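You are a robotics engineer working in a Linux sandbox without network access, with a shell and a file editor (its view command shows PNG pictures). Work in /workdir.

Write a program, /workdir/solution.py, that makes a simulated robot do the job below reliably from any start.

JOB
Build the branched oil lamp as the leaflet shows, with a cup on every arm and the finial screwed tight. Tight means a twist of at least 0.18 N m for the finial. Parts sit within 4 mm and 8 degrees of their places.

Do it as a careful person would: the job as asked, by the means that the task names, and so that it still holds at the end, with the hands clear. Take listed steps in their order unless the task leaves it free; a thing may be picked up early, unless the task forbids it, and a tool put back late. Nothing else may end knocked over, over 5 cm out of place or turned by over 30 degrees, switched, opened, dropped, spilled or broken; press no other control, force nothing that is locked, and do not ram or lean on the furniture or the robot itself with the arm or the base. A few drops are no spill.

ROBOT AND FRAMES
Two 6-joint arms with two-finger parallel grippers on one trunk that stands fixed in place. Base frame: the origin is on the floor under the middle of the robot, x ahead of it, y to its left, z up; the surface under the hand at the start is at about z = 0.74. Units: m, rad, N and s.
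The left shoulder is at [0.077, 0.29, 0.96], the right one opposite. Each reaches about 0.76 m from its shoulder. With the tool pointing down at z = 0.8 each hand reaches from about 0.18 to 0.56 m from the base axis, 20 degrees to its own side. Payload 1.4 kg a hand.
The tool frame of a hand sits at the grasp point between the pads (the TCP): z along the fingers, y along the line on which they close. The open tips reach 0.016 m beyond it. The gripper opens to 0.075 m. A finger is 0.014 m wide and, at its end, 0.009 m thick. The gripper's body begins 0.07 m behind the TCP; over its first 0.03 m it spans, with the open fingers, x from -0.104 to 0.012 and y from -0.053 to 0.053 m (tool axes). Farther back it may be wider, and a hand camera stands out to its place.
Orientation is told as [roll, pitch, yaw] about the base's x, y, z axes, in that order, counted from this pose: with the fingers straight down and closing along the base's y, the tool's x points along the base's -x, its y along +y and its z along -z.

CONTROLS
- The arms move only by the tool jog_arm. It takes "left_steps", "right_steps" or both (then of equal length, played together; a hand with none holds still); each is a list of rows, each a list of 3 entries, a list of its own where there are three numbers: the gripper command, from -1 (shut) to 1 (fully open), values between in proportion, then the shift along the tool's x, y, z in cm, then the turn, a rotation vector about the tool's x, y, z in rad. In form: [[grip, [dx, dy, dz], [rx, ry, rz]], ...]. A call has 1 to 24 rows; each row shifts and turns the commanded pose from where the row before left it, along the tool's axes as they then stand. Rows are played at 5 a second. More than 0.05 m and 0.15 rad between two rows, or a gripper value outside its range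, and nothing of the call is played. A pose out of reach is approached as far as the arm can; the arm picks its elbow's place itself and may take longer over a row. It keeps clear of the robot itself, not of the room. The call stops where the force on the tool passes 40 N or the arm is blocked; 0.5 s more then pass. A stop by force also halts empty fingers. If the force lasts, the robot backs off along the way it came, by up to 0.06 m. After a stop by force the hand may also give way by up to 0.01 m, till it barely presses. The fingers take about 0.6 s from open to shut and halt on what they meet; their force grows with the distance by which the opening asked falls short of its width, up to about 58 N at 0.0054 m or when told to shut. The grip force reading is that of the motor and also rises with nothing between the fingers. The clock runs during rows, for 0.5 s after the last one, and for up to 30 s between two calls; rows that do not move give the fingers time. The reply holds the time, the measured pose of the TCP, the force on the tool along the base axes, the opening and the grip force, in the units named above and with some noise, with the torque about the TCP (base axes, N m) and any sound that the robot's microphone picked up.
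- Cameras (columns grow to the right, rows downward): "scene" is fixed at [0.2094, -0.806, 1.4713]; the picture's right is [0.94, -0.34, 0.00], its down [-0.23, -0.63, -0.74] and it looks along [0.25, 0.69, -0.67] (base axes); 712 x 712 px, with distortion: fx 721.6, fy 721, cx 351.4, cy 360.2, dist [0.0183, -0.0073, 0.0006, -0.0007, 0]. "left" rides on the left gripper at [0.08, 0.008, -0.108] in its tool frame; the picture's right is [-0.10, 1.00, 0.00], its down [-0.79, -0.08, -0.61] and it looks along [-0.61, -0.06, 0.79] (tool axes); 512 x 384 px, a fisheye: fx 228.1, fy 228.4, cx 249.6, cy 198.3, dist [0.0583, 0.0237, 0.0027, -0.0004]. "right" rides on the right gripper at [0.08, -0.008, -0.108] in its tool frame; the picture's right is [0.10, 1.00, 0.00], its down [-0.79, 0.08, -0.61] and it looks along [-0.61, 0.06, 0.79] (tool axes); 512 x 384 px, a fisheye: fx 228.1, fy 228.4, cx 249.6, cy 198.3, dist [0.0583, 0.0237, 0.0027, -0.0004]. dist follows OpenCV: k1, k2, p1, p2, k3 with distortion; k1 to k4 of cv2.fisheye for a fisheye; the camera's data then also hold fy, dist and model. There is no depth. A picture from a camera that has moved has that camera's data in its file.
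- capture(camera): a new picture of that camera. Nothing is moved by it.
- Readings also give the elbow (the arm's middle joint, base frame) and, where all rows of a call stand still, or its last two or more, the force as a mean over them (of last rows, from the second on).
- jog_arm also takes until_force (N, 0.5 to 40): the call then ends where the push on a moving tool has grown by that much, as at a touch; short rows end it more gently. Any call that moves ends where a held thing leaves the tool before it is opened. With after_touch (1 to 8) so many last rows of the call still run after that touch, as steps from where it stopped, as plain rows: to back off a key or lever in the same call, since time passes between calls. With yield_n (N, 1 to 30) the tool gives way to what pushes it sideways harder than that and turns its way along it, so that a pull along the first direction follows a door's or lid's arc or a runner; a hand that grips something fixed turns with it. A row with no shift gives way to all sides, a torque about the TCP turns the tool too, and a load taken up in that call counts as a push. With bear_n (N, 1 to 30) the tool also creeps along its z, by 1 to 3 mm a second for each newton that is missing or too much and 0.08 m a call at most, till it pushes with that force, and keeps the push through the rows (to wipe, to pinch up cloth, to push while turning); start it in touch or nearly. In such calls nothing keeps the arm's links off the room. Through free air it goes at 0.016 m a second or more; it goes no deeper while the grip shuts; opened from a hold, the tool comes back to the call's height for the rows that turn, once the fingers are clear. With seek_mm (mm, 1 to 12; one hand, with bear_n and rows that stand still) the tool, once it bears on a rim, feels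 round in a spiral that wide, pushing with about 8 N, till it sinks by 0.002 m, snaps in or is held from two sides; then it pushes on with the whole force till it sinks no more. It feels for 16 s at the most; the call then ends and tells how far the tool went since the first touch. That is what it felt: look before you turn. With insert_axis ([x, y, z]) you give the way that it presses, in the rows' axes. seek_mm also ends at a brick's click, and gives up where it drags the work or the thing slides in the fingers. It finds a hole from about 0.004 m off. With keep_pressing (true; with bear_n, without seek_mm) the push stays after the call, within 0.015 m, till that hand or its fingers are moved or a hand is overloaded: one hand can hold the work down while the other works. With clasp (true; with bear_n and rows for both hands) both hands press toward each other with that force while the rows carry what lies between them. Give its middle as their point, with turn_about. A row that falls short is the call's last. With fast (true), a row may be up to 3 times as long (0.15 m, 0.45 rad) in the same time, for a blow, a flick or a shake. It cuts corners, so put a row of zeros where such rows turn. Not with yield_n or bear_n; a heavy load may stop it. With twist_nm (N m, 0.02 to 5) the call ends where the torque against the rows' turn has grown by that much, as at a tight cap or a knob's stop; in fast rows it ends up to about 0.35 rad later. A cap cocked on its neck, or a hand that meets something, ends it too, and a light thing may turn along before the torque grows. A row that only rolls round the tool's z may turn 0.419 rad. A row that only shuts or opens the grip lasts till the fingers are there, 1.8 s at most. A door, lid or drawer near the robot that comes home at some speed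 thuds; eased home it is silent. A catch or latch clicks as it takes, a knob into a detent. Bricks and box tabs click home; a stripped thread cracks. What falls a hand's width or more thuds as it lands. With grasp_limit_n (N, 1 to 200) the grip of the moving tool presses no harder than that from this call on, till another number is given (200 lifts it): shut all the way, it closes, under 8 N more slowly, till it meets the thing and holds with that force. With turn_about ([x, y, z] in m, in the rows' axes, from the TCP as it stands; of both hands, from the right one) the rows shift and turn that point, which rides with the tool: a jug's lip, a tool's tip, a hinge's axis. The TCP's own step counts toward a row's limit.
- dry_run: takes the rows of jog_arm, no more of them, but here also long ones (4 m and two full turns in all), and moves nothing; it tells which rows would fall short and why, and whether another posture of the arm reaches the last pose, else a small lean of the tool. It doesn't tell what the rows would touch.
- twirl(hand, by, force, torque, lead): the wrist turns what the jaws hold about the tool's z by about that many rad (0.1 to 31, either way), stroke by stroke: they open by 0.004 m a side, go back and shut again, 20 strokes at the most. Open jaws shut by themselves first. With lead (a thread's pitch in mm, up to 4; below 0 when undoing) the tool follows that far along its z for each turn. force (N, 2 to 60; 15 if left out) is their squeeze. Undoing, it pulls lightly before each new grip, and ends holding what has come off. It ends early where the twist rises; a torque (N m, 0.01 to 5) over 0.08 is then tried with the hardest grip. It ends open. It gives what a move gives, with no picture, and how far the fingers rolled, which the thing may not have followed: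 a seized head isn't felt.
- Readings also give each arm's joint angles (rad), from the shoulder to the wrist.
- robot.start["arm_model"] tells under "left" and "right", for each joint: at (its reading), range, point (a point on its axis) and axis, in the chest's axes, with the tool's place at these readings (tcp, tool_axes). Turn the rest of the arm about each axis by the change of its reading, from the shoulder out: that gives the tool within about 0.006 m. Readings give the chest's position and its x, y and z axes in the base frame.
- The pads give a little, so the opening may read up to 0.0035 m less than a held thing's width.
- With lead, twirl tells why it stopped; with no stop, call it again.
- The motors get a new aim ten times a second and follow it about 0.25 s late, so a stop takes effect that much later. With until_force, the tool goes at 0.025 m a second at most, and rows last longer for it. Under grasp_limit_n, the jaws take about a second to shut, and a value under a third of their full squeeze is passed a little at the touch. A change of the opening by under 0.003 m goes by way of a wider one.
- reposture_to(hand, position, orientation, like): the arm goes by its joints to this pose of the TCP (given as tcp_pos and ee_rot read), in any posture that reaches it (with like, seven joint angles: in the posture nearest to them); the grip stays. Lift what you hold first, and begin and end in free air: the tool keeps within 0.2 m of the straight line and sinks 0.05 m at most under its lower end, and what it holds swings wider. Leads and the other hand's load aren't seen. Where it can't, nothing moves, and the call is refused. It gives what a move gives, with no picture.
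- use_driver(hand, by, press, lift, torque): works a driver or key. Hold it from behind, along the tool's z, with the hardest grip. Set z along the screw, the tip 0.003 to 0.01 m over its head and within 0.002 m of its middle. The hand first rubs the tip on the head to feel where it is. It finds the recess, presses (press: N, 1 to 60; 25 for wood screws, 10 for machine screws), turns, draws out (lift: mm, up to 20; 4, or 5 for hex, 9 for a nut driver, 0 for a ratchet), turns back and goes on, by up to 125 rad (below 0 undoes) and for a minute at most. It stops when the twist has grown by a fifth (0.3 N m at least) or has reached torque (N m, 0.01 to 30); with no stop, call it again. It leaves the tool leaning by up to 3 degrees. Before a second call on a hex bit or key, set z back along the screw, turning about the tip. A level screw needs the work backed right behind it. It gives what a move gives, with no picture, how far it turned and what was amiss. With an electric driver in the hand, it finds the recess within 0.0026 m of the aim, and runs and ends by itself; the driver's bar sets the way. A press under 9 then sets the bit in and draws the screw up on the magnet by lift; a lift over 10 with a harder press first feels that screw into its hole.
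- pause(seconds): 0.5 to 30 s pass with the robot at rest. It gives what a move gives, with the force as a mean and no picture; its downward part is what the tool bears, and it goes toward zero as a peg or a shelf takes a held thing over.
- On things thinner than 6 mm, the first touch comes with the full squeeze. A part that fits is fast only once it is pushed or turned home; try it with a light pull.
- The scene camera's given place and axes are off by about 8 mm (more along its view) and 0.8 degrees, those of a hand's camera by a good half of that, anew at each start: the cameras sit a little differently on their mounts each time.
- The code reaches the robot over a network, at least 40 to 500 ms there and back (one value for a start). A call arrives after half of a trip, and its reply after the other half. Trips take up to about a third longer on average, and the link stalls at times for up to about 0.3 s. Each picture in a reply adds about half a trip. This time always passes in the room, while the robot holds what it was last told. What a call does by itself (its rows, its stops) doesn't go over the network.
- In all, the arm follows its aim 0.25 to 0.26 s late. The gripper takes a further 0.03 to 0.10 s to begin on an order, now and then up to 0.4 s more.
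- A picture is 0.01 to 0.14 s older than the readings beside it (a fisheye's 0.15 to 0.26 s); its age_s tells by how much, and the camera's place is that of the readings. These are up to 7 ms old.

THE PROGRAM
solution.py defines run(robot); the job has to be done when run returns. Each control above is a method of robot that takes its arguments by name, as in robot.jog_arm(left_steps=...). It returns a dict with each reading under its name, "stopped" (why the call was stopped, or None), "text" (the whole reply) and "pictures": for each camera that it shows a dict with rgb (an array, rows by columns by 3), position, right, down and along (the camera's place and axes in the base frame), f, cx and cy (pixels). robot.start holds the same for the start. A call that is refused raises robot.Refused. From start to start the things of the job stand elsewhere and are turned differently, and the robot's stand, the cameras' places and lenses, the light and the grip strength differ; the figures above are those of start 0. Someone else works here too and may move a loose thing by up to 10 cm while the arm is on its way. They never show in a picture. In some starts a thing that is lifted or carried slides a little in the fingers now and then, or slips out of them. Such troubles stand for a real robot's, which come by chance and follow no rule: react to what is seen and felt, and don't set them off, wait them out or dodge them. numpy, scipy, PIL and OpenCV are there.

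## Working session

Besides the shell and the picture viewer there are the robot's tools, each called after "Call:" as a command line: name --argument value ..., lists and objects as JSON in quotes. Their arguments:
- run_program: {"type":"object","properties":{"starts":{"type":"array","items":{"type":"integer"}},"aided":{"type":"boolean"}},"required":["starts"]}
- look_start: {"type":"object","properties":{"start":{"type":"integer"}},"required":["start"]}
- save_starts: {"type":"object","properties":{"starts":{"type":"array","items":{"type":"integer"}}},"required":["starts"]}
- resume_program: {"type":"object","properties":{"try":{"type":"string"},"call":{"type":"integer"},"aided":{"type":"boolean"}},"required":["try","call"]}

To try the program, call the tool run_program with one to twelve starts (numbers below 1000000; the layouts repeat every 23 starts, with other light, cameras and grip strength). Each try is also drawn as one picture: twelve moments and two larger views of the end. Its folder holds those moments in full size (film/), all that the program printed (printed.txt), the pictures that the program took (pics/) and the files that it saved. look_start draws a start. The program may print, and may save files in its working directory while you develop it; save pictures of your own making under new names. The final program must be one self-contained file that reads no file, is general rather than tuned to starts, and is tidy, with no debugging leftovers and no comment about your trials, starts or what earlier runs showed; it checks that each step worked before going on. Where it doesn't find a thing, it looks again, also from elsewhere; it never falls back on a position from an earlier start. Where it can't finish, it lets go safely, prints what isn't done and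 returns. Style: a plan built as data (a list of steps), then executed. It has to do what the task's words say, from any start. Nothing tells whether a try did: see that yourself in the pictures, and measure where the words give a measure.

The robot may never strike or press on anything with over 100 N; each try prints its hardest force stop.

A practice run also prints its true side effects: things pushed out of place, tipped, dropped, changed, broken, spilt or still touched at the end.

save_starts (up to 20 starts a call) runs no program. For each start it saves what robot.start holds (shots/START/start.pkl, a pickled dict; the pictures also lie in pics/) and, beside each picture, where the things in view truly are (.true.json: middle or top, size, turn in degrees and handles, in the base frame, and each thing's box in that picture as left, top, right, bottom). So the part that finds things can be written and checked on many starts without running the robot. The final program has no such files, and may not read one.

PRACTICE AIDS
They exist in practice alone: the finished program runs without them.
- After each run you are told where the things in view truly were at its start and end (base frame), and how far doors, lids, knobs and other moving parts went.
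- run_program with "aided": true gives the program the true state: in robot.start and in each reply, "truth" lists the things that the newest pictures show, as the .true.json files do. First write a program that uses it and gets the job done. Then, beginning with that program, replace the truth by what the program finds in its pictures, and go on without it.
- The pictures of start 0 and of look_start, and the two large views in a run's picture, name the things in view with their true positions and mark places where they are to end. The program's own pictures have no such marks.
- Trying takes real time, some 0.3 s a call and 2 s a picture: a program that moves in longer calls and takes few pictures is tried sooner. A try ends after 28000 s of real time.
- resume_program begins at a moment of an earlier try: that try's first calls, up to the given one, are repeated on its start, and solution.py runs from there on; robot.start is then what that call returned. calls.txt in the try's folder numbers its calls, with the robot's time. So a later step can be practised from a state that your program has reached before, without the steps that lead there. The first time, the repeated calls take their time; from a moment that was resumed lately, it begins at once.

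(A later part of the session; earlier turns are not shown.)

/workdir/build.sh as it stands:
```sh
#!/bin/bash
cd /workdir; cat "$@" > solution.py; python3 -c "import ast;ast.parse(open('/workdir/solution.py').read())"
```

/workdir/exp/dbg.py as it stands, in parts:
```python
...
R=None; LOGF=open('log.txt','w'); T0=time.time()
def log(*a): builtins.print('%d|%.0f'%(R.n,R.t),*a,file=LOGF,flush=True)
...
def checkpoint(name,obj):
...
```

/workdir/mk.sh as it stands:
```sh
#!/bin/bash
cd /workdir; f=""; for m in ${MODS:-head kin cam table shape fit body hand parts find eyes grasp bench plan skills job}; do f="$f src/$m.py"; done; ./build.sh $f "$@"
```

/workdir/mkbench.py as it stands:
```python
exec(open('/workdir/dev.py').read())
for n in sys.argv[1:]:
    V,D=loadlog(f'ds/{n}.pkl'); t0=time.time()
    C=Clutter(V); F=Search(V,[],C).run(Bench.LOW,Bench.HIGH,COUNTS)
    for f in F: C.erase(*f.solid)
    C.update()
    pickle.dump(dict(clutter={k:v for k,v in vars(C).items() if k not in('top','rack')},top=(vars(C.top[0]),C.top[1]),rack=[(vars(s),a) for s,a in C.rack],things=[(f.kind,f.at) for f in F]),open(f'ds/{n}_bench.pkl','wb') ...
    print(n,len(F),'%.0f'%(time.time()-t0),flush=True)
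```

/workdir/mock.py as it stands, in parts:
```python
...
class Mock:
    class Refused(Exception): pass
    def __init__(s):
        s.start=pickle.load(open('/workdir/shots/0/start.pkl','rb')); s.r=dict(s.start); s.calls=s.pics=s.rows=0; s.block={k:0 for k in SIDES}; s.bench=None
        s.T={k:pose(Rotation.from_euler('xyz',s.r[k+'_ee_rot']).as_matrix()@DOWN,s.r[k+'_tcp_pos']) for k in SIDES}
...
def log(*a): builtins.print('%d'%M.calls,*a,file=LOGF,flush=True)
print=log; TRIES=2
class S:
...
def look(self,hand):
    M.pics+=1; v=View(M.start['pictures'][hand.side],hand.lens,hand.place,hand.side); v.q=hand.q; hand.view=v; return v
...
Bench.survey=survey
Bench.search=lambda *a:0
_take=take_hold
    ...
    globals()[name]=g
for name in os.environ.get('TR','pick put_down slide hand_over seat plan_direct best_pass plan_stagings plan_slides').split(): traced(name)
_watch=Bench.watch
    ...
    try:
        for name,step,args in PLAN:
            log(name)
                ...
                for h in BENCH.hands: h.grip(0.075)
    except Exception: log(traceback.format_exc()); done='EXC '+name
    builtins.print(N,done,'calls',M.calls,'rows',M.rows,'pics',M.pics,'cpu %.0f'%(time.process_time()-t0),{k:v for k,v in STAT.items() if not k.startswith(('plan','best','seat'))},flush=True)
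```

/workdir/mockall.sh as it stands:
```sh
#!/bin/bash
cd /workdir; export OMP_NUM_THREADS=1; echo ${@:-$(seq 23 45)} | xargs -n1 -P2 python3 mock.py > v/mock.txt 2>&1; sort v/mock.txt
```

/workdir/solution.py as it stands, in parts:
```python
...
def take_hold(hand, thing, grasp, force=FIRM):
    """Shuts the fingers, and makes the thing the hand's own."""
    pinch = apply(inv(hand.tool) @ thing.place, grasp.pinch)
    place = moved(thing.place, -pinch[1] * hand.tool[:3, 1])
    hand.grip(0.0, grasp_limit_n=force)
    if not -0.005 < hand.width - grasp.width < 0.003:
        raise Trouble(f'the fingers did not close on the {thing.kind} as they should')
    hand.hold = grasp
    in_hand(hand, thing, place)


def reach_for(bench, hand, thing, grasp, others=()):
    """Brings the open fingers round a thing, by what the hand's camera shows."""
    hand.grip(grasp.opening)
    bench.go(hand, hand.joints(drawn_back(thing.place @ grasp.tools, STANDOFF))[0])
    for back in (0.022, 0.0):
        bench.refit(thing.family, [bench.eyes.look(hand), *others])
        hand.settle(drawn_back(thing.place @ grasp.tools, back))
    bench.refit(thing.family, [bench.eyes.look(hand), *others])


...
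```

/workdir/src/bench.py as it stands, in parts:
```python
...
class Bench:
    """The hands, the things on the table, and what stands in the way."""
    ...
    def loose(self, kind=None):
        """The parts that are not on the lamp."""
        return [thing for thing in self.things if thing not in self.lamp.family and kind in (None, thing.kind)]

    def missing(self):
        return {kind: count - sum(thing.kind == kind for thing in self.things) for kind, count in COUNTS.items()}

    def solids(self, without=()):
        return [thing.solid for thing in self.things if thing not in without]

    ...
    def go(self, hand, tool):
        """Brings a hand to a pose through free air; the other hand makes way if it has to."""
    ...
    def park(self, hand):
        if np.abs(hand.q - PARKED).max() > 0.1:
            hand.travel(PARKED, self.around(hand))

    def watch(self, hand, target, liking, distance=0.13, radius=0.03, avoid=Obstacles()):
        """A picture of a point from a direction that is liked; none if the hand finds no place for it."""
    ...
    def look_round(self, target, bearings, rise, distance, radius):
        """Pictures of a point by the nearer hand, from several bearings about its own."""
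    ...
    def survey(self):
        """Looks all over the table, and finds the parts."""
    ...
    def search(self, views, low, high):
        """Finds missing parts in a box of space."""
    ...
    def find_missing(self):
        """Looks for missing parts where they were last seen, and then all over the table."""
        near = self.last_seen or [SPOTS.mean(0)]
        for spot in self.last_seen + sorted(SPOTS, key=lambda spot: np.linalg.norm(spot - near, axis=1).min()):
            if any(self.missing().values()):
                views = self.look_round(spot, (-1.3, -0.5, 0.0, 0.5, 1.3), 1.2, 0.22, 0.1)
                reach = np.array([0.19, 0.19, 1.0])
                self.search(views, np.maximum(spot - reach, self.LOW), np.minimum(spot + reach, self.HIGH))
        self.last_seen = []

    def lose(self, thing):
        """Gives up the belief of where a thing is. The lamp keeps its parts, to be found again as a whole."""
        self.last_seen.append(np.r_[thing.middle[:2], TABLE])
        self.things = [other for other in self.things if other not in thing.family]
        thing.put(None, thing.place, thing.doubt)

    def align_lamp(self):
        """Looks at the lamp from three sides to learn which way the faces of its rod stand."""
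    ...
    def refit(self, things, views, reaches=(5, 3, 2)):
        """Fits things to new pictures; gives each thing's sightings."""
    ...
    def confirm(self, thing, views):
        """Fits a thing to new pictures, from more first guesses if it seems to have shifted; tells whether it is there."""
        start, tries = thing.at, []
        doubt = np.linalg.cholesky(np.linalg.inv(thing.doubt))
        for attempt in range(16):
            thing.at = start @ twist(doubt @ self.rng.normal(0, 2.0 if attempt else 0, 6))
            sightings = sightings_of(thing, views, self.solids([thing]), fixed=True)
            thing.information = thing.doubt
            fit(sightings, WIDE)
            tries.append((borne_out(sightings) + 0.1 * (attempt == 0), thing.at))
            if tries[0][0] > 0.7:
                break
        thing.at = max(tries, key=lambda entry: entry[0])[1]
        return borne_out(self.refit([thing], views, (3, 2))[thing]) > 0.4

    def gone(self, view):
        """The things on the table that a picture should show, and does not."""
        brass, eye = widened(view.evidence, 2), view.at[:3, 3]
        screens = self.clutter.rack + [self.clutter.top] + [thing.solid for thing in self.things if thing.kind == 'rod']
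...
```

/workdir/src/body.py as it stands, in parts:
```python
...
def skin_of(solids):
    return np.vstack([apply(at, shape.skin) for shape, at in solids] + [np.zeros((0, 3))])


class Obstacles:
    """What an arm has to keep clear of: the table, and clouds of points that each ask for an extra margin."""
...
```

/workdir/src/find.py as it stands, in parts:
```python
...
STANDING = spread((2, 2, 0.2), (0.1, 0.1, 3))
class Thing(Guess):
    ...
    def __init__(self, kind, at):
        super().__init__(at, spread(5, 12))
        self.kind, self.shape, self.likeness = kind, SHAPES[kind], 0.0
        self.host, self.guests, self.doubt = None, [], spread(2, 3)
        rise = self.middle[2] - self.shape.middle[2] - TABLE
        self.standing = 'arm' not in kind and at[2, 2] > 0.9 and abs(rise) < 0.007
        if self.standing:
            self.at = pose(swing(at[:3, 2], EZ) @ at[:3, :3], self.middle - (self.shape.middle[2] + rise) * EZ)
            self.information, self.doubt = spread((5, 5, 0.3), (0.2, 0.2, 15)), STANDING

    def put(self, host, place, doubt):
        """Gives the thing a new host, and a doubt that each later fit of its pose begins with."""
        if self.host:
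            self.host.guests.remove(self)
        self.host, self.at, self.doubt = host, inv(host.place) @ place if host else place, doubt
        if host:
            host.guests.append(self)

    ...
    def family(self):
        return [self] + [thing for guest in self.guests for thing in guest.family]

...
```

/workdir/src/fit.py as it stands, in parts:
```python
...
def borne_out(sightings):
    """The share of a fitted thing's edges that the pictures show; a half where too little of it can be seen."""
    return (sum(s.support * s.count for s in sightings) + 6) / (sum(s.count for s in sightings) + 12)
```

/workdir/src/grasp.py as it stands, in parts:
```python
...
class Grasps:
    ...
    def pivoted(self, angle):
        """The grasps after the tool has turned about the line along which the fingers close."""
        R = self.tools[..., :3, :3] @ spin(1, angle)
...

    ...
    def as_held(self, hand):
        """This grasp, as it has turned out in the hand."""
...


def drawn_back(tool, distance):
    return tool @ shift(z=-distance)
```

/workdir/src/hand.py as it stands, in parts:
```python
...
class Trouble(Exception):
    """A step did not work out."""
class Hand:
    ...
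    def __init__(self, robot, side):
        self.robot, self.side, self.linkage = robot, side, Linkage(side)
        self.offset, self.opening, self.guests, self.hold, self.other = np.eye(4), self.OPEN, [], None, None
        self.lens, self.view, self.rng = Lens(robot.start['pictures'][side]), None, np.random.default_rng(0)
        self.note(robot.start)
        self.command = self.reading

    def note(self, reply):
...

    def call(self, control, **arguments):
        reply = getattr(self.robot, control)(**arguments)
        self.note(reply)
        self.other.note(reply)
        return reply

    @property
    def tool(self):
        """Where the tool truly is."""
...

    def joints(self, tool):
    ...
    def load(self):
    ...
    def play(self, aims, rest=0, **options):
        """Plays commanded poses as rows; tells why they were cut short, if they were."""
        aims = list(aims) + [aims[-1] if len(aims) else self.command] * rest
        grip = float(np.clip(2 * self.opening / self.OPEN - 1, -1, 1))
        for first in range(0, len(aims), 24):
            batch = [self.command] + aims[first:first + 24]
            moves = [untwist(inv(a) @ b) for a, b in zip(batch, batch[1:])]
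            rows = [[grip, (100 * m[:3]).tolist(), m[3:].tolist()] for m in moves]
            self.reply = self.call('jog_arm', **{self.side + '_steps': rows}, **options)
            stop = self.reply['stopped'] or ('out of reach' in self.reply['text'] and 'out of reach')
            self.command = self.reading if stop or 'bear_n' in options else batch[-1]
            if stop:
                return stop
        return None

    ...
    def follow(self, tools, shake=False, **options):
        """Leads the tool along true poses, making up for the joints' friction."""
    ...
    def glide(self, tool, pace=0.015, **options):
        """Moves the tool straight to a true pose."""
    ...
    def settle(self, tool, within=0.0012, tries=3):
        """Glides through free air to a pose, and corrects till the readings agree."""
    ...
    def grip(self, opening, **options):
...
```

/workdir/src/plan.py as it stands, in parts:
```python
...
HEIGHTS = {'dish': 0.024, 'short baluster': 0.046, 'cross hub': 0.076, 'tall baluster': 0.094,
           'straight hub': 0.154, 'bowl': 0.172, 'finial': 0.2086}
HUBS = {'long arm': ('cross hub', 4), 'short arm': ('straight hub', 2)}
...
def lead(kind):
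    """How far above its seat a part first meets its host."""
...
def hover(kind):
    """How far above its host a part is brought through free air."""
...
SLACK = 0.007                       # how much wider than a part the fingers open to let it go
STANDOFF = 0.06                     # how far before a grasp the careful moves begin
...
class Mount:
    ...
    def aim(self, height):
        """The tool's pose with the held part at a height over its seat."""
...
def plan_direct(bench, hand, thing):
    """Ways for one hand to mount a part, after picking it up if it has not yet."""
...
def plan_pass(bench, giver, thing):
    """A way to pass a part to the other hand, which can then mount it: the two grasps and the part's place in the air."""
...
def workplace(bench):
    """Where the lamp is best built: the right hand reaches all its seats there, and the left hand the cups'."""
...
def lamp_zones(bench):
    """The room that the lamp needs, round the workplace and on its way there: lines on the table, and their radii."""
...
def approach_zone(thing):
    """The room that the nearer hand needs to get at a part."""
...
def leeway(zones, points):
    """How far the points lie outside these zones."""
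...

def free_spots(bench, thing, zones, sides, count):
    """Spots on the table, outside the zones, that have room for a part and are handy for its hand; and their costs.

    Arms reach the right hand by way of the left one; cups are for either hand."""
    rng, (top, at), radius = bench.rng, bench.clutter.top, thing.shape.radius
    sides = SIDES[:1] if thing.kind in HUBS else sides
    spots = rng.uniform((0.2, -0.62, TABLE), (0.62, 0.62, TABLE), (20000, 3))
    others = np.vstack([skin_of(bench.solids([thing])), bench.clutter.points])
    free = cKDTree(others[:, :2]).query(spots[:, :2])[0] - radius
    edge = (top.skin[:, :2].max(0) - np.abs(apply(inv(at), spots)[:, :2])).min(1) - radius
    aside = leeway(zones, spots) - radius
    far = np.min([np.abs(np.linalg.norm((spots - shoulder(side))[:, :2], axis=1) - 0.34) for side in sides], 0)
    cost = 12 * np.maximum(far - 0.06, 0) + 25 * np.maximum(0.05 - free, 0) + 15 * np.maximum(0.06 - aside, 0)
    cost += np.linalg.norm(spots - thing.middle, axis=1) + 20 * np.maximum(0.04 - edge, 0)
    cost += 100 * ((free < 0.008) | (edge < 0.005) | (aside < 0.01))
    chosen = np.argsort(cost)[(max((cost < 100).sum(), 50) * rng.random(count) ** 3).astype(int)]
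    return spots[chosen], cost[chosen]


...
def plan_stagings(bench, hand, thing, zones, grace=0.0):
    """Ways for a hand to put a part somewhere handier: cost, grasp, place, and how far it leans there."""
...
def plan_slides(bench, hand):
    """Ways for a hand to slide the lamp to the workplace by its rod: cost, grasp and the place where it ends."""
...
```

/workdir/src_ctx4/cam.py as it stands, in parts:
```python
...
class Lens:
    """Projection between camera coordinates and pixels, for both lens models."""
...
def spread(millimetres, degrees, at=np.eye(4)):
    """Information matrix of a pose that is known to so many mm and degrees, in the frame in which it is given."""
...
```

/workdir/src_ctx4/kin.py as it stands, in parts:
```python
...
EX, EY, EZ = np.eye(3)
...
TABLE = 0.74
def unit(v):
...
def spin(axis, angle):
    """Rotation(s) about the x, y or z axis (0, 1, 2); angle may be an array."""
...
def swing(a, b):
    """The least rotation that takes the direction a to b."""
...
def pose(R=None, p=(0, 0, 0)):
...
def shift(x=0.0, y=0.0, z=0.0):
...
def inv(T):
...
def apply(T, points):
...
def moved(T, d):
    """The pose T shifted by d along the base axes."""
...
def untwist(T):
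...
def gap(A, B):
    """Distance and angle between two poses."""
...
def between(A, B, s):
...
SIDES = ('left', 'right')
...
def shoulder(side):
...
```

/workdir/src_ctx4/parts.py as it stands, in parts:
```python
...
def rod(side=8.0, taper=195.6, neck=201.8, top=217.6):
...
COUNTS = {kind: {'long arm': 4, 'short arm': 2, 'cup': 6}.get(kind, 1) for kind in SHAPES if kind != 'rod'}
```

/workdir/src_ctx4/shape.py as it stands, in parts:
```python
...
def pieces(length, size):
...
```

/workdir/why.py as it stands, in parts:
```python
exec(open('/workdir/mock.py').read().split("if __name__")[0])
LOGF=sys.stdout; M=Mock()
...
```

```bash
cd /workdir && python3 - <<'E'
import re
p='src/plan.py'; s=open(p).read()
s=s.replace('''def free_spots(bench, thing, zones, sides, count):
    """Spots on the table, outside the zones, that have room for a part and are handy for its hand; and their costs.

    Arms reach the right hand by way of the left one; cups are for either hand."""
    rng, (top, at), radius = bench.rng, bench.clutter.top, thing.shape.radius
    sides = SIDES[:1] if thing.kind in HUBS else sides
''','''def free_spots(bench, thing, zones, count):
    """Spots on the table, outside the zones, that have room for a part and are handy for its hand; and their costs.

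    Arms reach the right hand by way of the left one; cups may wait on either side till the lamp has arms."""
    rng, (top, at), radius = bench.rng, bench.clutter.top, thing.shape.radius
    waits = thing.kind == 'cup' and not bench.mounted('long arm')
    sides = SIDES[:1] if thing.kind in HUBS else SIDES if waits else SIDES[1:]
''')
open(p,'w').write(s)

p='src/bench.py'; s=open(p).read()
s=s.replace('''    def missing(self):''','''    def mounted(self, kind):
        return [thing for thing in self.lamp.family if thing.kind == kind]

    def held(self):
        return [hand.load for hand in self.hands if hand.load]

    def missing(self):''')
s=s.replace('''                self.search(views, np.maximum(spot - reach, self.LOW), np.minimum(spot + reach, self.HIGH))
''','''                self.search(views, np.maximum(spot - reach, self.LOW), np.minimum(spot + reach, self.HIGH))
                if self.lamp in self.things and np.linalg.norm(self.lamp.at[:3, 3] - spot) < 0.15:
                    self.search(views, self.lamp.at[:3, 3] - (0.15, 0.15, 0), self.lamp.at[:3, 3] + (0.15, 0.15, 0.28))
''')
s=s.replace('''        thing.at = max(tries, key=lambda entry: entry[0])[1]
        return borne_out(self.refit([thing], views, (3, 2))[thing]) > 0.4
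''','''        thing.at = max(tries, key=lambda entry: entry[0])[1]
        if borne_out(self.refit([thing], views, (3, 2))[thing]) > 0.4:
            return True
        thing.at = start
        return False
''')
open(p,'w').write(s)

p='src/hand.py'; s=open(p).read()
s=s.replace('''        self.lens, self.view, self.rng = Lens(robot.start['pictures'][side]), None, np.random.default_rng(0)
''','''        self.lens, self.view, self.rng = Lens(robot.start['pictures'][side]), None, np.random.default_rng(0)
        self.sure, self.reply = True, robot.start
''')
s=s.replace('''        reply = getattr(self.robot, control)(**arguments)
        self.note(reply)
        self.other.note(reply)
        return reply
''','''        self.reply = getattr(self.robot, control)(**arguments)
        self.note(self.reply)
        self.other.note(self.reply)
''')
s=s.replace("            self.reply = self.call('jog_arm'","            self.call('jog_arm'")
open(p,'w').write(s)
E
cat > src/skills.py <<'E'


# ---------------------------------------------------------------- taking and putting

FIRM, LIGHT = 30, 12                # grip forces
TOUCH = 15                          # a growth of the force on the tool that tells of a touch


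def in_hand(hand, thing, place):
    """Makes a thing the hand's own. Between the pads it may slide and swing, but hardly across them."""
    thing.put(hand, place, spread((2, 0.7, 2), (1, 4, 1), inv(hand.tool) @ place))


def reach_for(bench, hand, thing, grasp):
    """Brings the open fingers round a thing, by what the hand's camera shows."""
    hand.grip(grasp.opening)
    bench.go(hand, drawn_back(thing.place @ grasp.start, STANDOFF))
    for back in (0.02, 0.0):
        view = bench.eyes.look(hand)
        gone = [] if thing.host else list(bench.gone(view))
        if thing not in gone and not bench.confirm(thing, [view] + [hand.other.view] * bool(thing.host)):
            gone.append(thing)
        if gone:
            hand.glide(drawn_back(thing.place @ grasp.start, STANDOFF))
            for lost in gone:
                if not lost.host:
                    bench.lose(lost)
            raise Trouble(f'the {gone[0].kind} is not where it was')
        if thing is bench.lamp:
            bench.refit(thing.family[:2], [view])
        hand.settle(drawn_back(thing.place @ grasp.start, back), 0.002 if back else 0.0012)


def take_hold(hand, thing, grasp, force=FIRM):
    place = thing.place @ grasp.start @ inv(grasp.tools)
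    place = moved(place, -apply(inv(hand.tool) @ place, grasp.pinch)[1] * hand.tool[:3, 1])
    hand.grip(0.0, grasp_limit_n=force)
    log('  width %.1f of %.1f' % (hand.width * 1e3, grasp.width * 1e3))
    if not -0.005 < hand.width - grasp.width < 0.003:
        hand.grip(grasp.opening)
        hand.glide(drawn_back(hand.tool, STANDOFF))
        raise Trouble(f'the fingers did not close on the {thing.kind} as they should')
    hand.hold = grasp
    in_hand(hand, thing, place)


def see_hold(bench, hand, others=()):
    """Finds how a part sits in the fingers; tells whether the pictures show it there."""
    thing = hand.load
    if hand.width < 0.003:
        bench.lose(thing)
        raise Trouble(f'the {thing.kind} slipped out of the fingers')
    hand.sure = bench.confirm(thing, [bench.eyes.look(hand), *others])
    return hand.sure


def check_hold(bench, hand, others=()):
    if not see_hold(bench, hand, others):
        raise Trouble(f'the {hand.load.kind} does not sit in the fingers as it should')


def pick(bench, hand, thing, grasp):
    reach_for(bench, hand, thing, grasp)
    take_hold(hand, thing, grasp)
    hand.glide(moved(hand.tool, 0.04 * EZ))
    check_hold(bench, hand)


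def let_go(hand, host, place, doubt):
    hand.grip(hand.hold.width + SLACK)
    hand.load.put(host, place, doubt)
    hand.glide(drawn_back(hand.tool, 0.045))


def put_down(bench, hand, place, lean):
    """Sets a part down on the table, and finds where it has come to rest."""
    thing = hand.load
    bench.go(hand, moved(place, 0.03 * EZ) @ hand.grasp)
    if see_hold(bench, hand):
        hand.settle(moved(place, 0.006 * EZ) @ hand.grasp, 0.002)
    hand.glide(moved(place, -0.002 * EZ) @ hand.grasp, 0.004, until_force=TOUCH)
    if lean:
        touch = thing.shape.skin[(thing.shape.skin @ place[2, :3]).argmin()]
        place = place @ shift(*touch) @ pose(spin(0, np.sign(place[2, 1]) * lean)) @ shift(*-touch)
        place[2, 3] = TABLE - (thing.shape.skin @ place[2, :3]).min()
    let_go(hand, None, place, STANDING if place[2, 2] > 0.999 else spread(3, 4))
    if not hand.sure or not bench.confirm(thing, [bench.eyes.look(hand)]):
        bench.lose(thing)
        bench.find_missing()


def slide(bench, hand, grasp, goal):
    """Slides the lamp over the table by its rod, taking a part of its weight."""
    foot = bench.lamp
    reach_for(bench, hand, foot, grasp)
    take_hold(hand, foot, grasp, 200)
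    for _ in range(2):
        start = foot.place
        hand.follow([moved(between(start, goal, s), 0.008 * EZ) @ hand.grasp
                     for s in np.linspace(0, 1, 3 + pieces(gap(start, goal)[0], 0.01))])
        log('  slid', (foot.place[:3, 3] - workplace(bench)) * 1e3, hand.force)
        goal = moved(goal, (workplace(bench) - foot.place[:3, 3]) * (1, 1, 0))
    hand.glide(hand.tool)
    place = foot.place
    let_go(hand, None, pose(swing(place[:3, 2], EZ) @ place[:3, :3], np.r_[place[:2, 3], TABLE]), STANDING)
    bench.align_lamp()


def hand_over(bench, giver, take, place):
    taker, thing = giver.other, giver.load
    bench.go(giver, place @ giver.grasp)
    check_hold(bench, giver)
    reach_for(bench, taker, thing, take)
    take_hold(taker, thing, take)
    giver.grip(giver.hold.width + SLACK)
    giver.glide(drawn_back(giver.tool, 0.05))
    check_hold(bench, taker, [bench.eyes.look(giver)])
    bench.park(giver)


# ---------------------------------------------------------------- mounting

SEATED = spread((0.6, 0.6, 1.5), (2, 2, 4))
PITCH, TIGHT = 1.25, 0.3            # the finial's thread (mm) and the twist that it gets (N m)


def across(hand, target, rise=0.4):
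    """A liking for low lines of sight that cross that of a hand's camera."""
    own = unit((hand.place[:3, 3] - target) * (1, 1, 0))
    return lambda directions: -2.5 * (directions @ own) ** 2 - 4 * (directions[:, 2] - rise) ** 2


def line_up(bench, way):
    """Brings a held part just over its seat by what the cameras show; gives the hands that watch besides."""
    hand, host, thing, top = way.hand, way.hosts, way.hand.load, lead(way.kind)
    bench.go(hand, way.aim(top + hover(way.kind)))
    watched = []
    if way.kind in HUBS:
        mouth = (host.place @ way.seats)[:3, 3] + 0.006 * EZ
        tools = (way.aim(top), way.aim(0), drawn_back(way.aim(0), 0.045))
        path = skin_of([solid for tool in tools for solid in hand.solids(hand.joints(tool)[0])])
        watched = bench.watch(hand.other, mouth, across(hand, mouth), 0.12, 0.04, Obstacles((path, 0.015)))
    check_hold(bench, hand, watched)
    for height in (0.004, 0.003, 0.003, 0.003, None):
        seen = bench.refit([thing, host], [hand.view] + watched)
        if borne_out(seen[host]) < 0.3:
            hand.glide(way.aim(top + hover(way.kind)))
            bench.lose(bench.lamp)
            raise Trouble(f'the {host.kind} is not where it was')
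        off = apply(inv(host.place @ way.seats) @ thing.place, -0.0157 * EZ * (way.kind in HUBS))
        log('  off', untwist(inv(host.place @ way.seats) @ thing.place) * U - [0, 0, top * 1000, 0, 0, 0])
        if height is None or height < 0.004 and np.hypot(*off[:2]) < 0.001:
            break
        hand.settle(way.aim(top + height), 0.001)
        watched = [bench.eyes.look(hand.other) for _ in watched]
        bench.eyes.look(hand)
    return [hand.other for _ in watched]


def sink(way, height, pace=0.01):
    """Lowers a part to a height over its seat; tells how far short of that it is held up."""
    hand = way.hand
    hand.glide(way.aim(height), pace, shake=True, until_force=TOUCH)
    return hand.tool[2, 3] - way.aim(height)[2, 3]


def back_out(way):
    """Lifts a part off a seat that it does not go on."""
    way.hand.glide(moved(way.hand.tool, (way.aim(lead(way.kind) + hover(way.kind)) - way.hand.tool)[2, 3] * EZ))
    raise Trouble(f'the {way.kind} does not go on the {way.hosts.kind}')


def plug(bench, way, watchers):
    """Puts an arm's peg into its socket, or a cup on its pin; where it is held up, the hand feels for the way."""
    hand, host, thing = way.hand, way.hosts, way.hand.load
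    if sink(way, lead(way.kind) - 0.006, 0.003) < 0.003:
        sink(way, -0.002, 0.003)
    for seek in (3, 5, None):
        if hand.width < 0.003:
            return
        bench.confirm(thing, [bench.eyes.look(each) for each in [hand] + watchers])
        log('  plugged', untwist(inv(host.place @ way.seats) @ thing.place) * U)
        if (thing.place - host.place @ way.seats)[2, 3] < 0.002:
            return
        if seek:
            hand.play([], 2, bear_n=10, seek_mm=seek, insert_axis=(-hand.tool[2, :3]).tolist())
    back_out(way)


def thread(bench, way, watchers):
    """Lowers a part down the rod."""
    hand, thing, top = way.hand, way.hand.load, lead(way.kind)
    for height in (top - 0.012, top - 0.03):
        if sink(way, height, 0.005) > 0.006:
            back_out(way)
    if way.pivot:
        sink(way, way.turning)
        place, grasp = thing.place, hand.hold.as_held(hand)
        hand.grip(0.0, grasp_limit_n=LIGHT)
        hand.follow([place @ grasp.pivoted(s * way.pivot).tools for s in np.linspace(0, 1, 12)])
        hand.grip(0.0, grasp_limit_n=FIRM)
        in_hand(hand, thing, place)
        bench.confirm(thing, [bench.eyes.look(hand)])
    sink(way, way.drop - 0.001)


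def screw(bench, way, watchers):
    """Sets the finial on the thread and turns it till it is tight."""
    hand = way.hand
    sink(way, lead(way.kind) - 0.002, 0.002)
    for _ in range(4):
        hand.call('twirl', hand=hand.side, by=31, force=20, torque=TIGHT, lead=PITCH)
        hand.command = hand.reading
        log('  twirl', hand.reply['stopped'], hand.reply['text'], hand.tool[:3, 3] - way.aim(0)[:3, 3])
        if hand.reply['stopped']:
            return


def sits(bench, thing, views):
    """Whether the pictures show a part on its seat."""
    if not views or not bench.confirm(thing, views):
        return False
    off = inv(thing.seat) @ thing.at
    log('  sits', untwist(off) * U)
    return np.linalg.norm(off[:3, 3]) < 0.003 and off[2, 2] > np.cos(np.radians(7))


def check_seat(bench, thing, views):
    """Makes sure that a part is on its seat, with a closer look if these pictures leave a doubt."""
    if not sits(bench, thing, views):
        thing.at = thing.seat
        if not sits(bench, thing, bench.look_round(thing.middle, (-0.8, 0.0, 0.8), 0.5, 0.12, 0.04)):
            host = thing.host
            bench.lose(thing)
            raise Trouble(f'the {thing.kind} does not sit on the {host.kind}')


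def seat(bench, way):
    """Mounts the part that a hand holds, lets it go, and checks that it sits right."""
    hand, host, thing = way.hand, way.hosts, way.hand.load
    watchers = line_up(bench, way)
    (screw if way.kind == 'finial' else thread if way.kind in HEIGHTS else plug)(bench, way, watchers)
    log('  end', untwist(inv(host.place @ way.seats) @ thing.place) * U)
    thing.seat = way.seats
    let_go(hand, host, host.place @ thing.seat, SEATED)
    check_seat(bench, thing, [bench.eyes.look(each) for each in [hand] + watchers])
E
cat > src/job.py <<'E'


# ---------------------------------------------------------------- the steps of the job

def cheapest(plans):
    return min(plans, key=lambda plan: plan[0], default=None)


def stage(bench, thing, zones=(), grace=0.0):
    """Puts a part in a free and handy place, outside the lamp's room and these zones; tells whether there was a way."""
    zones = lamp_zones(bench) + list(zones)
    if thing.host is None:
        best = cheapest((cost, hand, grasp) for hand in bench.hands
                        for cost, grasp, _, _ in plan_stagings(bench, hand, thing, zones, grace))
        if not best:
            return False
        pick(bench, best[1], thing, best[2])
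    best = cheapest(plan_stagings(bench, thing.host, thing, zones))
    if not best:
        raise Trouble(f'there is no room to put the {thing.kind} down')
    put_down(bench, thing.host, *best[2:])
    return True


def clear_one(bench, zones, but=None):
    """Takes one part out of some zones, the deepest that can be taken; tells whether there was one."""
    depths = {thing: leeway(zones, skin_of([thing.solid])).min() for thing in bench.loose() if thing is not but}
    return any(stage(bench, thing, zones) for thing in sorted(depths, key=depths.get) if depths[thing] < 0)


def find_parts(bench):
    """Finds all parts. One that does not sit surely in the fingers is put down, to be found anew."""
    if bench.eyes.map is None:
        bench.survey()
    bench.find_missing()
    if bench.missing()['foot']:
        raise Trouble('the foot is not to be seen')
    for thing in bench.held():
        if not thing.host.sure:
            stage(bench, thing)


def place_foot(bench):
    """Clears the workplace and the way there, and slides the foot to it."""
    def astray():
        return np.linalg.norm(bench.lamp.at[:3, 3] - workplace(bench))

    if astray() < 0.025 and (bench.mounted('dish') or bench.held()):
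        return
    for thing in bench.held():
        stage(bench, thing)
    for _ in range(16):
        if not clear_one(bench, lamp_zones(bench)):
            break
    if astray() > 0.012:
        best = cheapest((cost, hand, grasp, end) for hand in bench.hands for cost, grasp, end in plan_slides(bench, hand))
        if best:
            slide(bench, *best[1:])
    if astray() > 0.025 and not bench.mounted('dish'):
        raise Trouble('the foot has not come to its place')


def advance(bench, thing):
    """Takes a part one move further on a way to its seat, by one hand or by both; tells whether there was such a way."""
    hands = [thing.host] if thing.host else sorted(bench.hands, key=lambda hand: np.linalg.norm(shoulder(hand.side) - thing.middle))
    direct = cheapest(plan for hand in hands for plan in plan_direct(bench, hand, thing))
    if direct:
        if thing.host:
            seat(bench, direct[1])
        else:
            pick(bench, direct[1].hand, thing, direct[1].grasps)
        return True
    for giver in hands * bool(thing.kind in HUBS or thing.place[2, 2] < 0.9 or thing.host):
        passing = plan_pass(bench, giver, thing)
        if passing:
            if thing.host:
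                hand_over(bench, giver, *passing[1:])
            else:
                pick(bench, giver, thing, passing[0])
            return True
    return False


def make_way(bench, things):
    """Moves something so that one of these parts may get to its seat; tells whether anything could be moved."""
    if bench.held():
        return stage(bench, bench.held()[0])
    return (clear_one(bench, lamp_zones(bench))
            or any(stage(bench, thing, grace=grace) for grace in (0.0, 0.002) for thing in things)
            or any(clear_one(bench, [approach_zone(thing)], thing) for thing in things))


def mount(bench, kind, count):
    """Brings the number of parts of a kind on the lamp up to this count."""
    for _ in range(10):
        if len(bench.mounted(kind)) >= count:
            return
        things = bench.held() or sorted(bench.loose(kind), key=lambda thing: np.linalg.norm(thing.middle - bench.lamp.middle))
        if not any(advance(bench, thing) for thing in things if thing.kind == kind) and not make_way(bench, things):
            raise Trouble(f'no {kind} can be taken')
    raise Trouble(f'the {kind} does not get to its seat')


def inspect(bench):
    """Makes sure that all cups are still on their arms, and takes the hands away."""
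    views = bench.look_round(apply(bench.lamp.at, 0.16 * EZ), (-0.9, 0.0, 0.9), 0.6, 0.22, 0.12)
    for cup in bench.mounted('cup'):
        check_seat(bench, cup, views)
    for hand in bench.hands:
        bench.park(hand)


LEAFLET = [('dish', 1), ('short baluster', 1), ('cross hub', 1), ('long arm', 4), ('cup', 4), ('tall baluster', 1),
           ('straight hub', 1), ('short arm', 2), ('cup', 2), ('bowl', 1), ('finial', 1)]
ORDER = [kind for kind, count in LEAFLET for _ in range(count)]
PLAN = ([('find the parts', find_parts, ()), ('place the foot', place_foot, ())]
        + [(f'mount {kind} {ORDER[:k + 1].count(kind)} of {COUNTS[kind]}', mount, (kind, ORDER[:k + 1].count(kind)))
           for k, kind in enumerate(ORDER)]
        + [('inspect the lamp', inspect, ())])
SETBACKS = 6                        # how often one step may go wrong


def leave(bench):
    """Puts down what the hands hold, and takes them away."""
    for hand in bench.hands:
        try:
            if hand.load:
                stage(bench, hand.load)
            bench.park(hand)
        except (Trouble, hand.robot.Refused) as trouble:
            print(f'leaving: {trouble}')


def carry_out(bench, plan):
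    """Carries out the steps in order. After a setback it begins again: a step that is already done costs nothing."""
    setbacks, done = [0] * len(plan), 0
    while done < len(plan):
        name, step, arguments = plan[done]
        try:
            step(bench, *arguments)
            done += 1
        except (Trouble, bench.eyes.robot.Refused) as trouble:
            print(f'{name}: {trouble}')
            setbacks[done] += 1
            if setbacks[done] == SETBACKS:
                leave(bench)
                return [name for name, _, _ in plan[done:]]
            if setbacks[done] % 2 == 0:
                for hand in bench.hands:
                    hand.sure = False
            done = 0
    return []


def run(robot):
    undone = carry_out(Bench(robot), PLAN)
    print('Not done: ' + ', '.join(undone) if undone else 'The lamp is built.')
E
sed -i "s/self.host, self.guests, self.doubt = None, \[\], spread(2, 3)/self.host, self.guests, self.seat, self.doubt = None, [], None, spread(2, 3)/" src/find.py
cat dev.py; (export OMP_NUM_THREADS=1; seq 23 45 | xargs -n4 -P2 python3 mkbench.py > v/mkbench.txt 2>&1 &) ; cat exp/e9.py
```

```text
import sys,pickle,json,time,os
sys.path.insert(0,'/workdir')
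for f in os.environ.get('MODS','head kin cam table shape fit body hand parts find eyes grasp bench plan skills job').split():
    exec(compile(open(f'/workdir/src/{f}.py').read(),f'/workdir/src/{f}.py','exec'))
from mont import mont
np.set_printoptions(precision=4,suppress=True,linewidth=170)
U=np.array([1000]*3+[57.3]*3)
exec(open('/workdir/lg.py').read())
def main(robot):
    bench=Bench(robot); h=bench.hands[1]; rng=np.random.default_rng(0); D=[]
    F=np.radians([0.14,0.45,0.35,0.32,0.14,0.17])
    def rec(tag): D.append((tag,R.t,inverse(h.side,h.command)[0],h.q))
    alt=lambda a,r: np.repeat(np.array(a)*(-1)**np.arange(len(a)),r).tolist()+[0]
    V={'a':(alt([2,1.7,1.45,1.2,1,0.8,0.6],2),(1,1,-1,1,1,-1)),
       'b':(alt([2,1.7,1.45,1.2,1,0.8,0.6],2),(1,1,1,1,1,1)),
       'c':(alt(np.linspace(3,0.5,14),1),(1,1,-1,1,1,-1)),
       'd':(alt([1.8,1.4,1.0,0.6],2),(1,1,-1,1,1,-1)),
       'e':(alt(np.linspace(2,0.4,11),2),(1,1,-1,1,1,-1)),
       'f':(alt(np.linspace(2,0.4,14),1),(1,1,-1,1,1,-1)),
       'g':(alt(np.linspace(1.2,0.2,10),1),(1,1,-1,1,1,-1))}
    for p,goal in enumerate((tool_pose(15,-20,(0.45,-0.32,0.88)),tool_pose(45,0,(0.65,-0.3,0.86)))):
        h.travel(h.joints(goal)[0],Obstacles()); base=h.command
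        for tag,(A,S) in V.items():
            for k in range(12):
                q=inverse(h.side,moved(base,rng.normal(0,0.004,3)))[0]
                h.play([forward(h.side,q+F*S*a) for a in A],rest=1); rec(tag+str(p))
    pickle.dump(D,open('D.pkl','wb'))
```

```bash
cd /workdir && cat > exp/e10.py <<'E'
def print(*a): log('PRINT',*a); builtins.print(R.n,*a)
def traced(name):
    f=globals()[name]
    def g(*a,**k):
        t=time.process_time()
        d=[x.side if isinstance(x,Hand) else '%s%s'%(x.kind,(x.middle*1e3).round()) if isinstance(x,Thing) else '%s %s pivot %.2f drop %.3f tilt %.0f'%(x.hand.side,x.kind,x.pivot,x.drop,np.degrees(np.arccos(-x.aim(0)[2,2] if x.hand.load else 1))) if isinstance(x,Mount) else 'grasp pinch %s z %s d %.1f'%((x.pinch*1e3).round(),x.tools[:3,2],x.depth*1e3) if isinstance(x,Grasps) else '' for x in a]
        if not name.startswith('plan'): log(' >',name,*[x for x in d if x])
        r=f(*a,**k)
        if name.startswith('plan'): log(' ',name,*[x for x in d if x],'cpu %.1f'%(time.process_time()-t),len(r) if isinstance(r,list) else r is not None)
        return r
    globals()[name]=g
for name in 'pick put_down slide hand_over seat plan_direct plan_pass plan_stagings plan_slides'.split(): traced(name)
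_search=Bench.search
def search(self,views,low,high):
    old=list(self.things); _search(self,views,low,high)
    log(' search',len(views),'found',[(t.kind,(t.middle*1e3).round().tolist(),round(float(t.likeness),2)) for t in self.things if t not in old][:3],'missing',{k:v for k,v in self.missing().items() if v})
Bench.search=search
def logged(bench,name,step):
    def g(*a):
        n=R.n; log('==',name)
        try: step(*a)
        except Trouble:
            if R.n>n and len(CK)<4: CK.append(1); checkpoint(str(R.n),(bench,))
            raise
        if R.n>n:
            log('   done real %.0f cpu %.0f'%(time.time()-T0,time.process_time()))
            if not CK and step is find_parts: CK.append(1); checkpoint('boot',(bench,))
            if bench.mounted('dish'): log('   truth',[(t['name'],t['centre'],t['tilt']) for t in getattr(R,'truth',[]) if np.hypot(t['centre'][0]-bench.lamp.at[0,3],t['centre'][1]-bench.lamp.at[1,3])<0.14 and name.split()[1] in t['name']])
    return g
CK=[]
def main(robot):
    bench=Bench(robot)
    undone=carry_out(bench,[(n,logged(bench,n,s),a) for n,s,a in PLAN])
    print('undone',undone[:1],len(undone))
E
python3 - <<'E'
p='/workdir/mock.py'; s=open(p).read()
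s=s.replace("print=log; TRIES=2","print=log; SETBACKS=2")
s=s.replace("plan_direct best_pass","plan_direct plan_pass")
a=s.index("        for name,step,args in PLAN:"); b=s.index("    except Exception")
s=s[:a]+'''        name=''
        def logged(n,f):
            def g(*a): log(n); f(*a)
            return g
        un=carry_out(BENCH,[(n,logged(n,f),a) for n,f,a in PLAN])
        if un: done='FAIL ['+un[0]+']'
'''+s[b:]
s=s.replace("Bench.search=lambda *a:0","Bench.search=lambda *a:0")
s=s.replace("    def __init__(s):\n        s.start=pickle","    def __init__(s):\n        s.start=pickle")
open(p,'w').write(s)
E
sleep 330; cat v/mkbench.txt | sort | tr '\n' ';'
```

```text
23 20 33;24 20 23;25 20 28;26 20 27;27 20 30;28 20 24;29 20 24;30 20 27;31 20 37;32 20 44;33 20 24;34 20 23;35 20 43;36 20 39;37 20 23;38 20 24;39 20 25;40 20 29;41 20 28;42 20 24;43 20 27;44 20 28;45 20 32;
```

```bash
cd /workdir && time ./mockall.sh 26 27; tail -30 runs/mock/26.txt
```

```text
26 all calls 455 rows 5670 pics 209 cpu 91 {'slide': 1, 'pick': 22, 'hand_over': 6, 'put_down': 3}
27 all calls 484 rows 6026 pics 207 cpu 122 {'pick': 24, 'put_down': 5, 'slide': 1, 'hand_over': 5, 'noview': 10}
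415 mount bowl 1 of 1
415    plan_direct right bowl[ 0.46 -0.47] cpu 0.6 68
415    plan_direct left bowl[ 0.46 -0.47] cpu 0.2 0
421   width 53.0 of 53.0
422    pick right bowl[ 0.46 -0.47] cpu 0.1 
422    plan_direct right bowl[ 0.46 -0.47] cpu 0.8 278
426   off [-0.0187  0.0105 25.004   0.0017  0.0027  0.0001]
427   off [-0.0187  0.0105  4.003   0.0018  0.0029  0.0001]
430   end [-0.0191  0.0107 -0.9994  0.002   0.0033  0.0001]
432   sits [ 0.  0. -0. -0.  0.  0.]
432    seat right pivot -0.00 drop 0.000 cpu 0.4 
432 mount finial 1 of 1
432    plan_direct right finial[ 0.53 -0.1 ] cpu 0.7 76
432    plan_direct left finial[ 0.53 -0.1 ] cpu 0.2 0
438   width 27.4 of 27.4
439    pick right finial[ 0.53 -0.1 ] cpu 0.2 
439    plan_direct right finial[ 0.53 -0.1 ] cpu 0.1 50
442   off [ 0.0083  0.0478  9.0032  0.0095 -0.0017 -0.    ]
443   off [ 0.0083  0.0479  4.0029  0.0096 -0.0017 -0.    ]
445   twirl the twist rose tight [-0.     -0.      0.0074]
445   end [ 0.0083  0.0479  7.4027  0.0096 -0.0017 -0.    ]
447   sits [ 0. -0. -0.  0. -0. -0.]
447    seat right pivot -0.00 drop 0.000 cpu 0.6 
447 inspect the lamp
453   sits [ 0.  0.  0. -0.  0.  0.]
453   sits [-0.  0. -0.  0. -0.  0.]
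453   sits [-0.  0. -0.  0.  0.  0.]
453   sits [-0. -0. -0. -0.  0. -0.]
453   sits [ 0. -0.  0. -0. -0. -0.]
453   sits [-0.  0. -0. -0.  0.  0.]
real	2m3.516s
user	3m26.210s
sys	0m9.083s
```

```bash
cd /workdir && ./mk.sh exp/dbg.py exp/e10.py
```

```text
(no output)
```

Call:
run_program --starts '[26,27]' --aided true

```text
start 26: the program ran to its end; ended at 627 s after 238 calls; force stops 0; side effects: none; picture: runs/017_start26/film.png
truly, at the start (base frame, m): lamp foot middle [0.395, -0.114, 0.849], turned 152.0 degrees; drip dish middle [0.586, -0.287, 0.751], turned 76.0 degrees; short baluster middle [0.583, -0.167, 0.755], turned 65.0 degrees; cross hub middle [0.485, -0.563, 0.749], turned 38.0 degrees; long lamp arm middle [0.349, 0.231, 0.747], turned 101.0 degrees; oil cup middle [0.536, -0.017, 0.754], turned -11.0 degrees; long lamp arm middle [0.418, 0.295, 0.769], turned 96.0 degrees; oil cup middle [0.383, 0.072, 0.754], turned 163.0 degrees; long lamp arm middle [0.628, 0.147, 0.747], turned 64.0 degrees; oil cup middle [0.655, -0.086, 0.754], turned 14.0 degrees; long lamp arm middle [0.659, 0.008, 0.748], turned 55.0 degrees; oil cup middle [0.473, 0.062, 0.754], turned -150.0 degrees; tall baluster middle [0.347, -0.424, 0.77], turned -124.0 degrees; straight hub middle [0.617, -0.458, 0.749], turned 96.0 degrees; short lamp arm middle [0.353, 0.414, 0.747], turned -115.0 degrees; oil cup middle [0.654, 0.329, 0.754], turned 111.0 degrees
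truly, at the end (base frame, m): lamp foot middle [0.358, -0.085, 0.849], turned -170.0 degrees; drip dish middle [0.358, -0.084, 0.775], turned -168.0 degrees; short baluster middle [0.359, -0.084, 0.801], turned 96.0 degrees; cross hub middle [0.36, -0.308, 0.749], turned -97.0 degrees; long lamp arm middle [0.349, 0.231, 0.747], turned 101.0 degrees; oil cup middle [0.536, -0.017, 0.754], turned -11.0 degrees; long lamp arm middle [0.418, 0.295, 0.769], turned 96.0 degrees; oil cup middle [0.383, 0.072, 0.754], turned 163.0 degrees; long lamp arm middle [0.628, 0.147, 0.747], turned 64.0 degrees; oil cup middle [0.655, -0.086, 0.754], turned 14.0 degrees; long lamp arm middle [0.659, 0.008, 0.748], turned 55.0 degrees; oil cup middle [0.473, 0.062, 0.754], turned -150.0 degrees; tall baluster middle [0.347, -0.424, 0.77], turned -124.0 degrees; straight hub middle [0.617, -0.458, 0.749], turned 96.0 degrees; short lamp arm middle [0.353, 0.414, 0.747], turned -115.0 degrees; oil cup middle [0.654, 0.329, 0.754], turned 111.0 degrees
158 mount cross hub 1 of 1: the cross hub does not go on the rod
164 mount cross hub 1 of 1: the cross hub does not go on the rod
189 mount cross hub 1 of 1: the cross hub does not go on the rod
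195 mount cross hub 1 of 1: the cross hub does not go on the rod
220 mount cross hub 1 of 1: the cross hub does not go on the rod
228 mount cross hub 1 of 1: the cross hub does not go on the rod
238 undone ['mount cross hub 1 of 1'] 18

start 27: the program ran to its end; ended at 2552 s after 862 calls; force stops 0; side effects: tree foot is still touched; picture: runs/017_start27/film.png
truly, at the start (base frame, m): lamp foot middle [0.527, 0.03, 0.849], turned -106.0 degrees; drip dish middle [0.703, -0.151, 0.751], turned 105.0 degrees; short baluster middle [0.362, -0.207, 0.755], turned 133.0 degrees; cross hub middle [0.734, -0.363, 0.749], turned -1.0 degrees; long lamp arm middle [0.374, 0.408, 0.769], turned 91.0 degrees; oil cup middle [0.543, 0.159, 0.754], turned 173.0 degrees; long lamp arm middle [0.414, 0.409, 0.769], turned 91.0 degrees; oil cup middle [0.63, 0.196, 0.754], turned -112.0 degrees; long lamp arm middle [0.454, 0.409, 0.769], turned 91.0 degrees; oil cup middle [0.337, 0.143, 0.754], turned 97.0 degrees; long lamp arm middle [0.592, 0.285, 0.747], turned 10.0 degrees; oil cup middle [0.487, 0.239, 0.754], turned -6.0 degrees; tall baluster middle [0.457, -0.15, 0.77], turned -58.0 degrees; straight hub middle [0.373, -0.063, 0.749], turned 19.0 degrees; short lamp arm middle [0.412, 0.24, 0.747], turned 6.0 degrees; oil cup middle [0.364, 0.055, 0.754], turned -108.0 degrees
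truly, at the end (base frame, m): lamp foot middle [0.188, -0.107, 0.81], turned -100.0 degrees; drip dish middle [0.384, -0.535, 0.751], turned 51.0 degrees; short baluster middle [0.343, -0.388, 0.755], turned -173.0 degrees; cross hub middle [0.734, -0.363, 0.749], turned -1.0 degrees; long lamp arm middle [0.374, 0.408, 0.769], turned 91.0 degrees; oil cup middle [0.543, 0.159, 0.754], turned 173.0 degrees; long lamp arm middle [0.414, 0.409, 0.769], turned 91.0 degrees; oil cup middle [0.63, 0.196, 0.754], turned -112.0 degrees; long lamp arm middle [0.454, 0.409, 0.769], turned 91.0 degrees; oil cup middle [0.337, 0.143, 0.754], turned 97.0 degrees; long lamp arm middle [0.592, 0.285, 0.747], turned 10.0 degrees; oil cup middle [0.487, 0.239, 0.754], turned -6.0 degrees; tall baluster middle [0.442, -0.415, 0.77], turned -90.0 degrees; straight hub middle [0.389, -0.316, 0.749], turned -27.0 degrees; short lamp arm middle [0.412, 0.24, 0.747], turned 6.0 degrees; oil cup middle [0.364, 0.055, 0.754], turned -108.0 degrees
173 mount dish 1 of 1: the dish does not go on the rod
181 mount dish 1 of 1: the dish does not go on the rod
194 place the foot: the foot is not where it was
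311 find the parts: the foot is not to be seen
423 find the parts: the foot is not to be seen
533 find the parts: the foot is not to be seen
644 find the parts: the foot is not to be seen
750 find the parts: the foot is not to be seen
861 find the parts: the foot is not to be seen
862 undone ['find the parts'] 22
```

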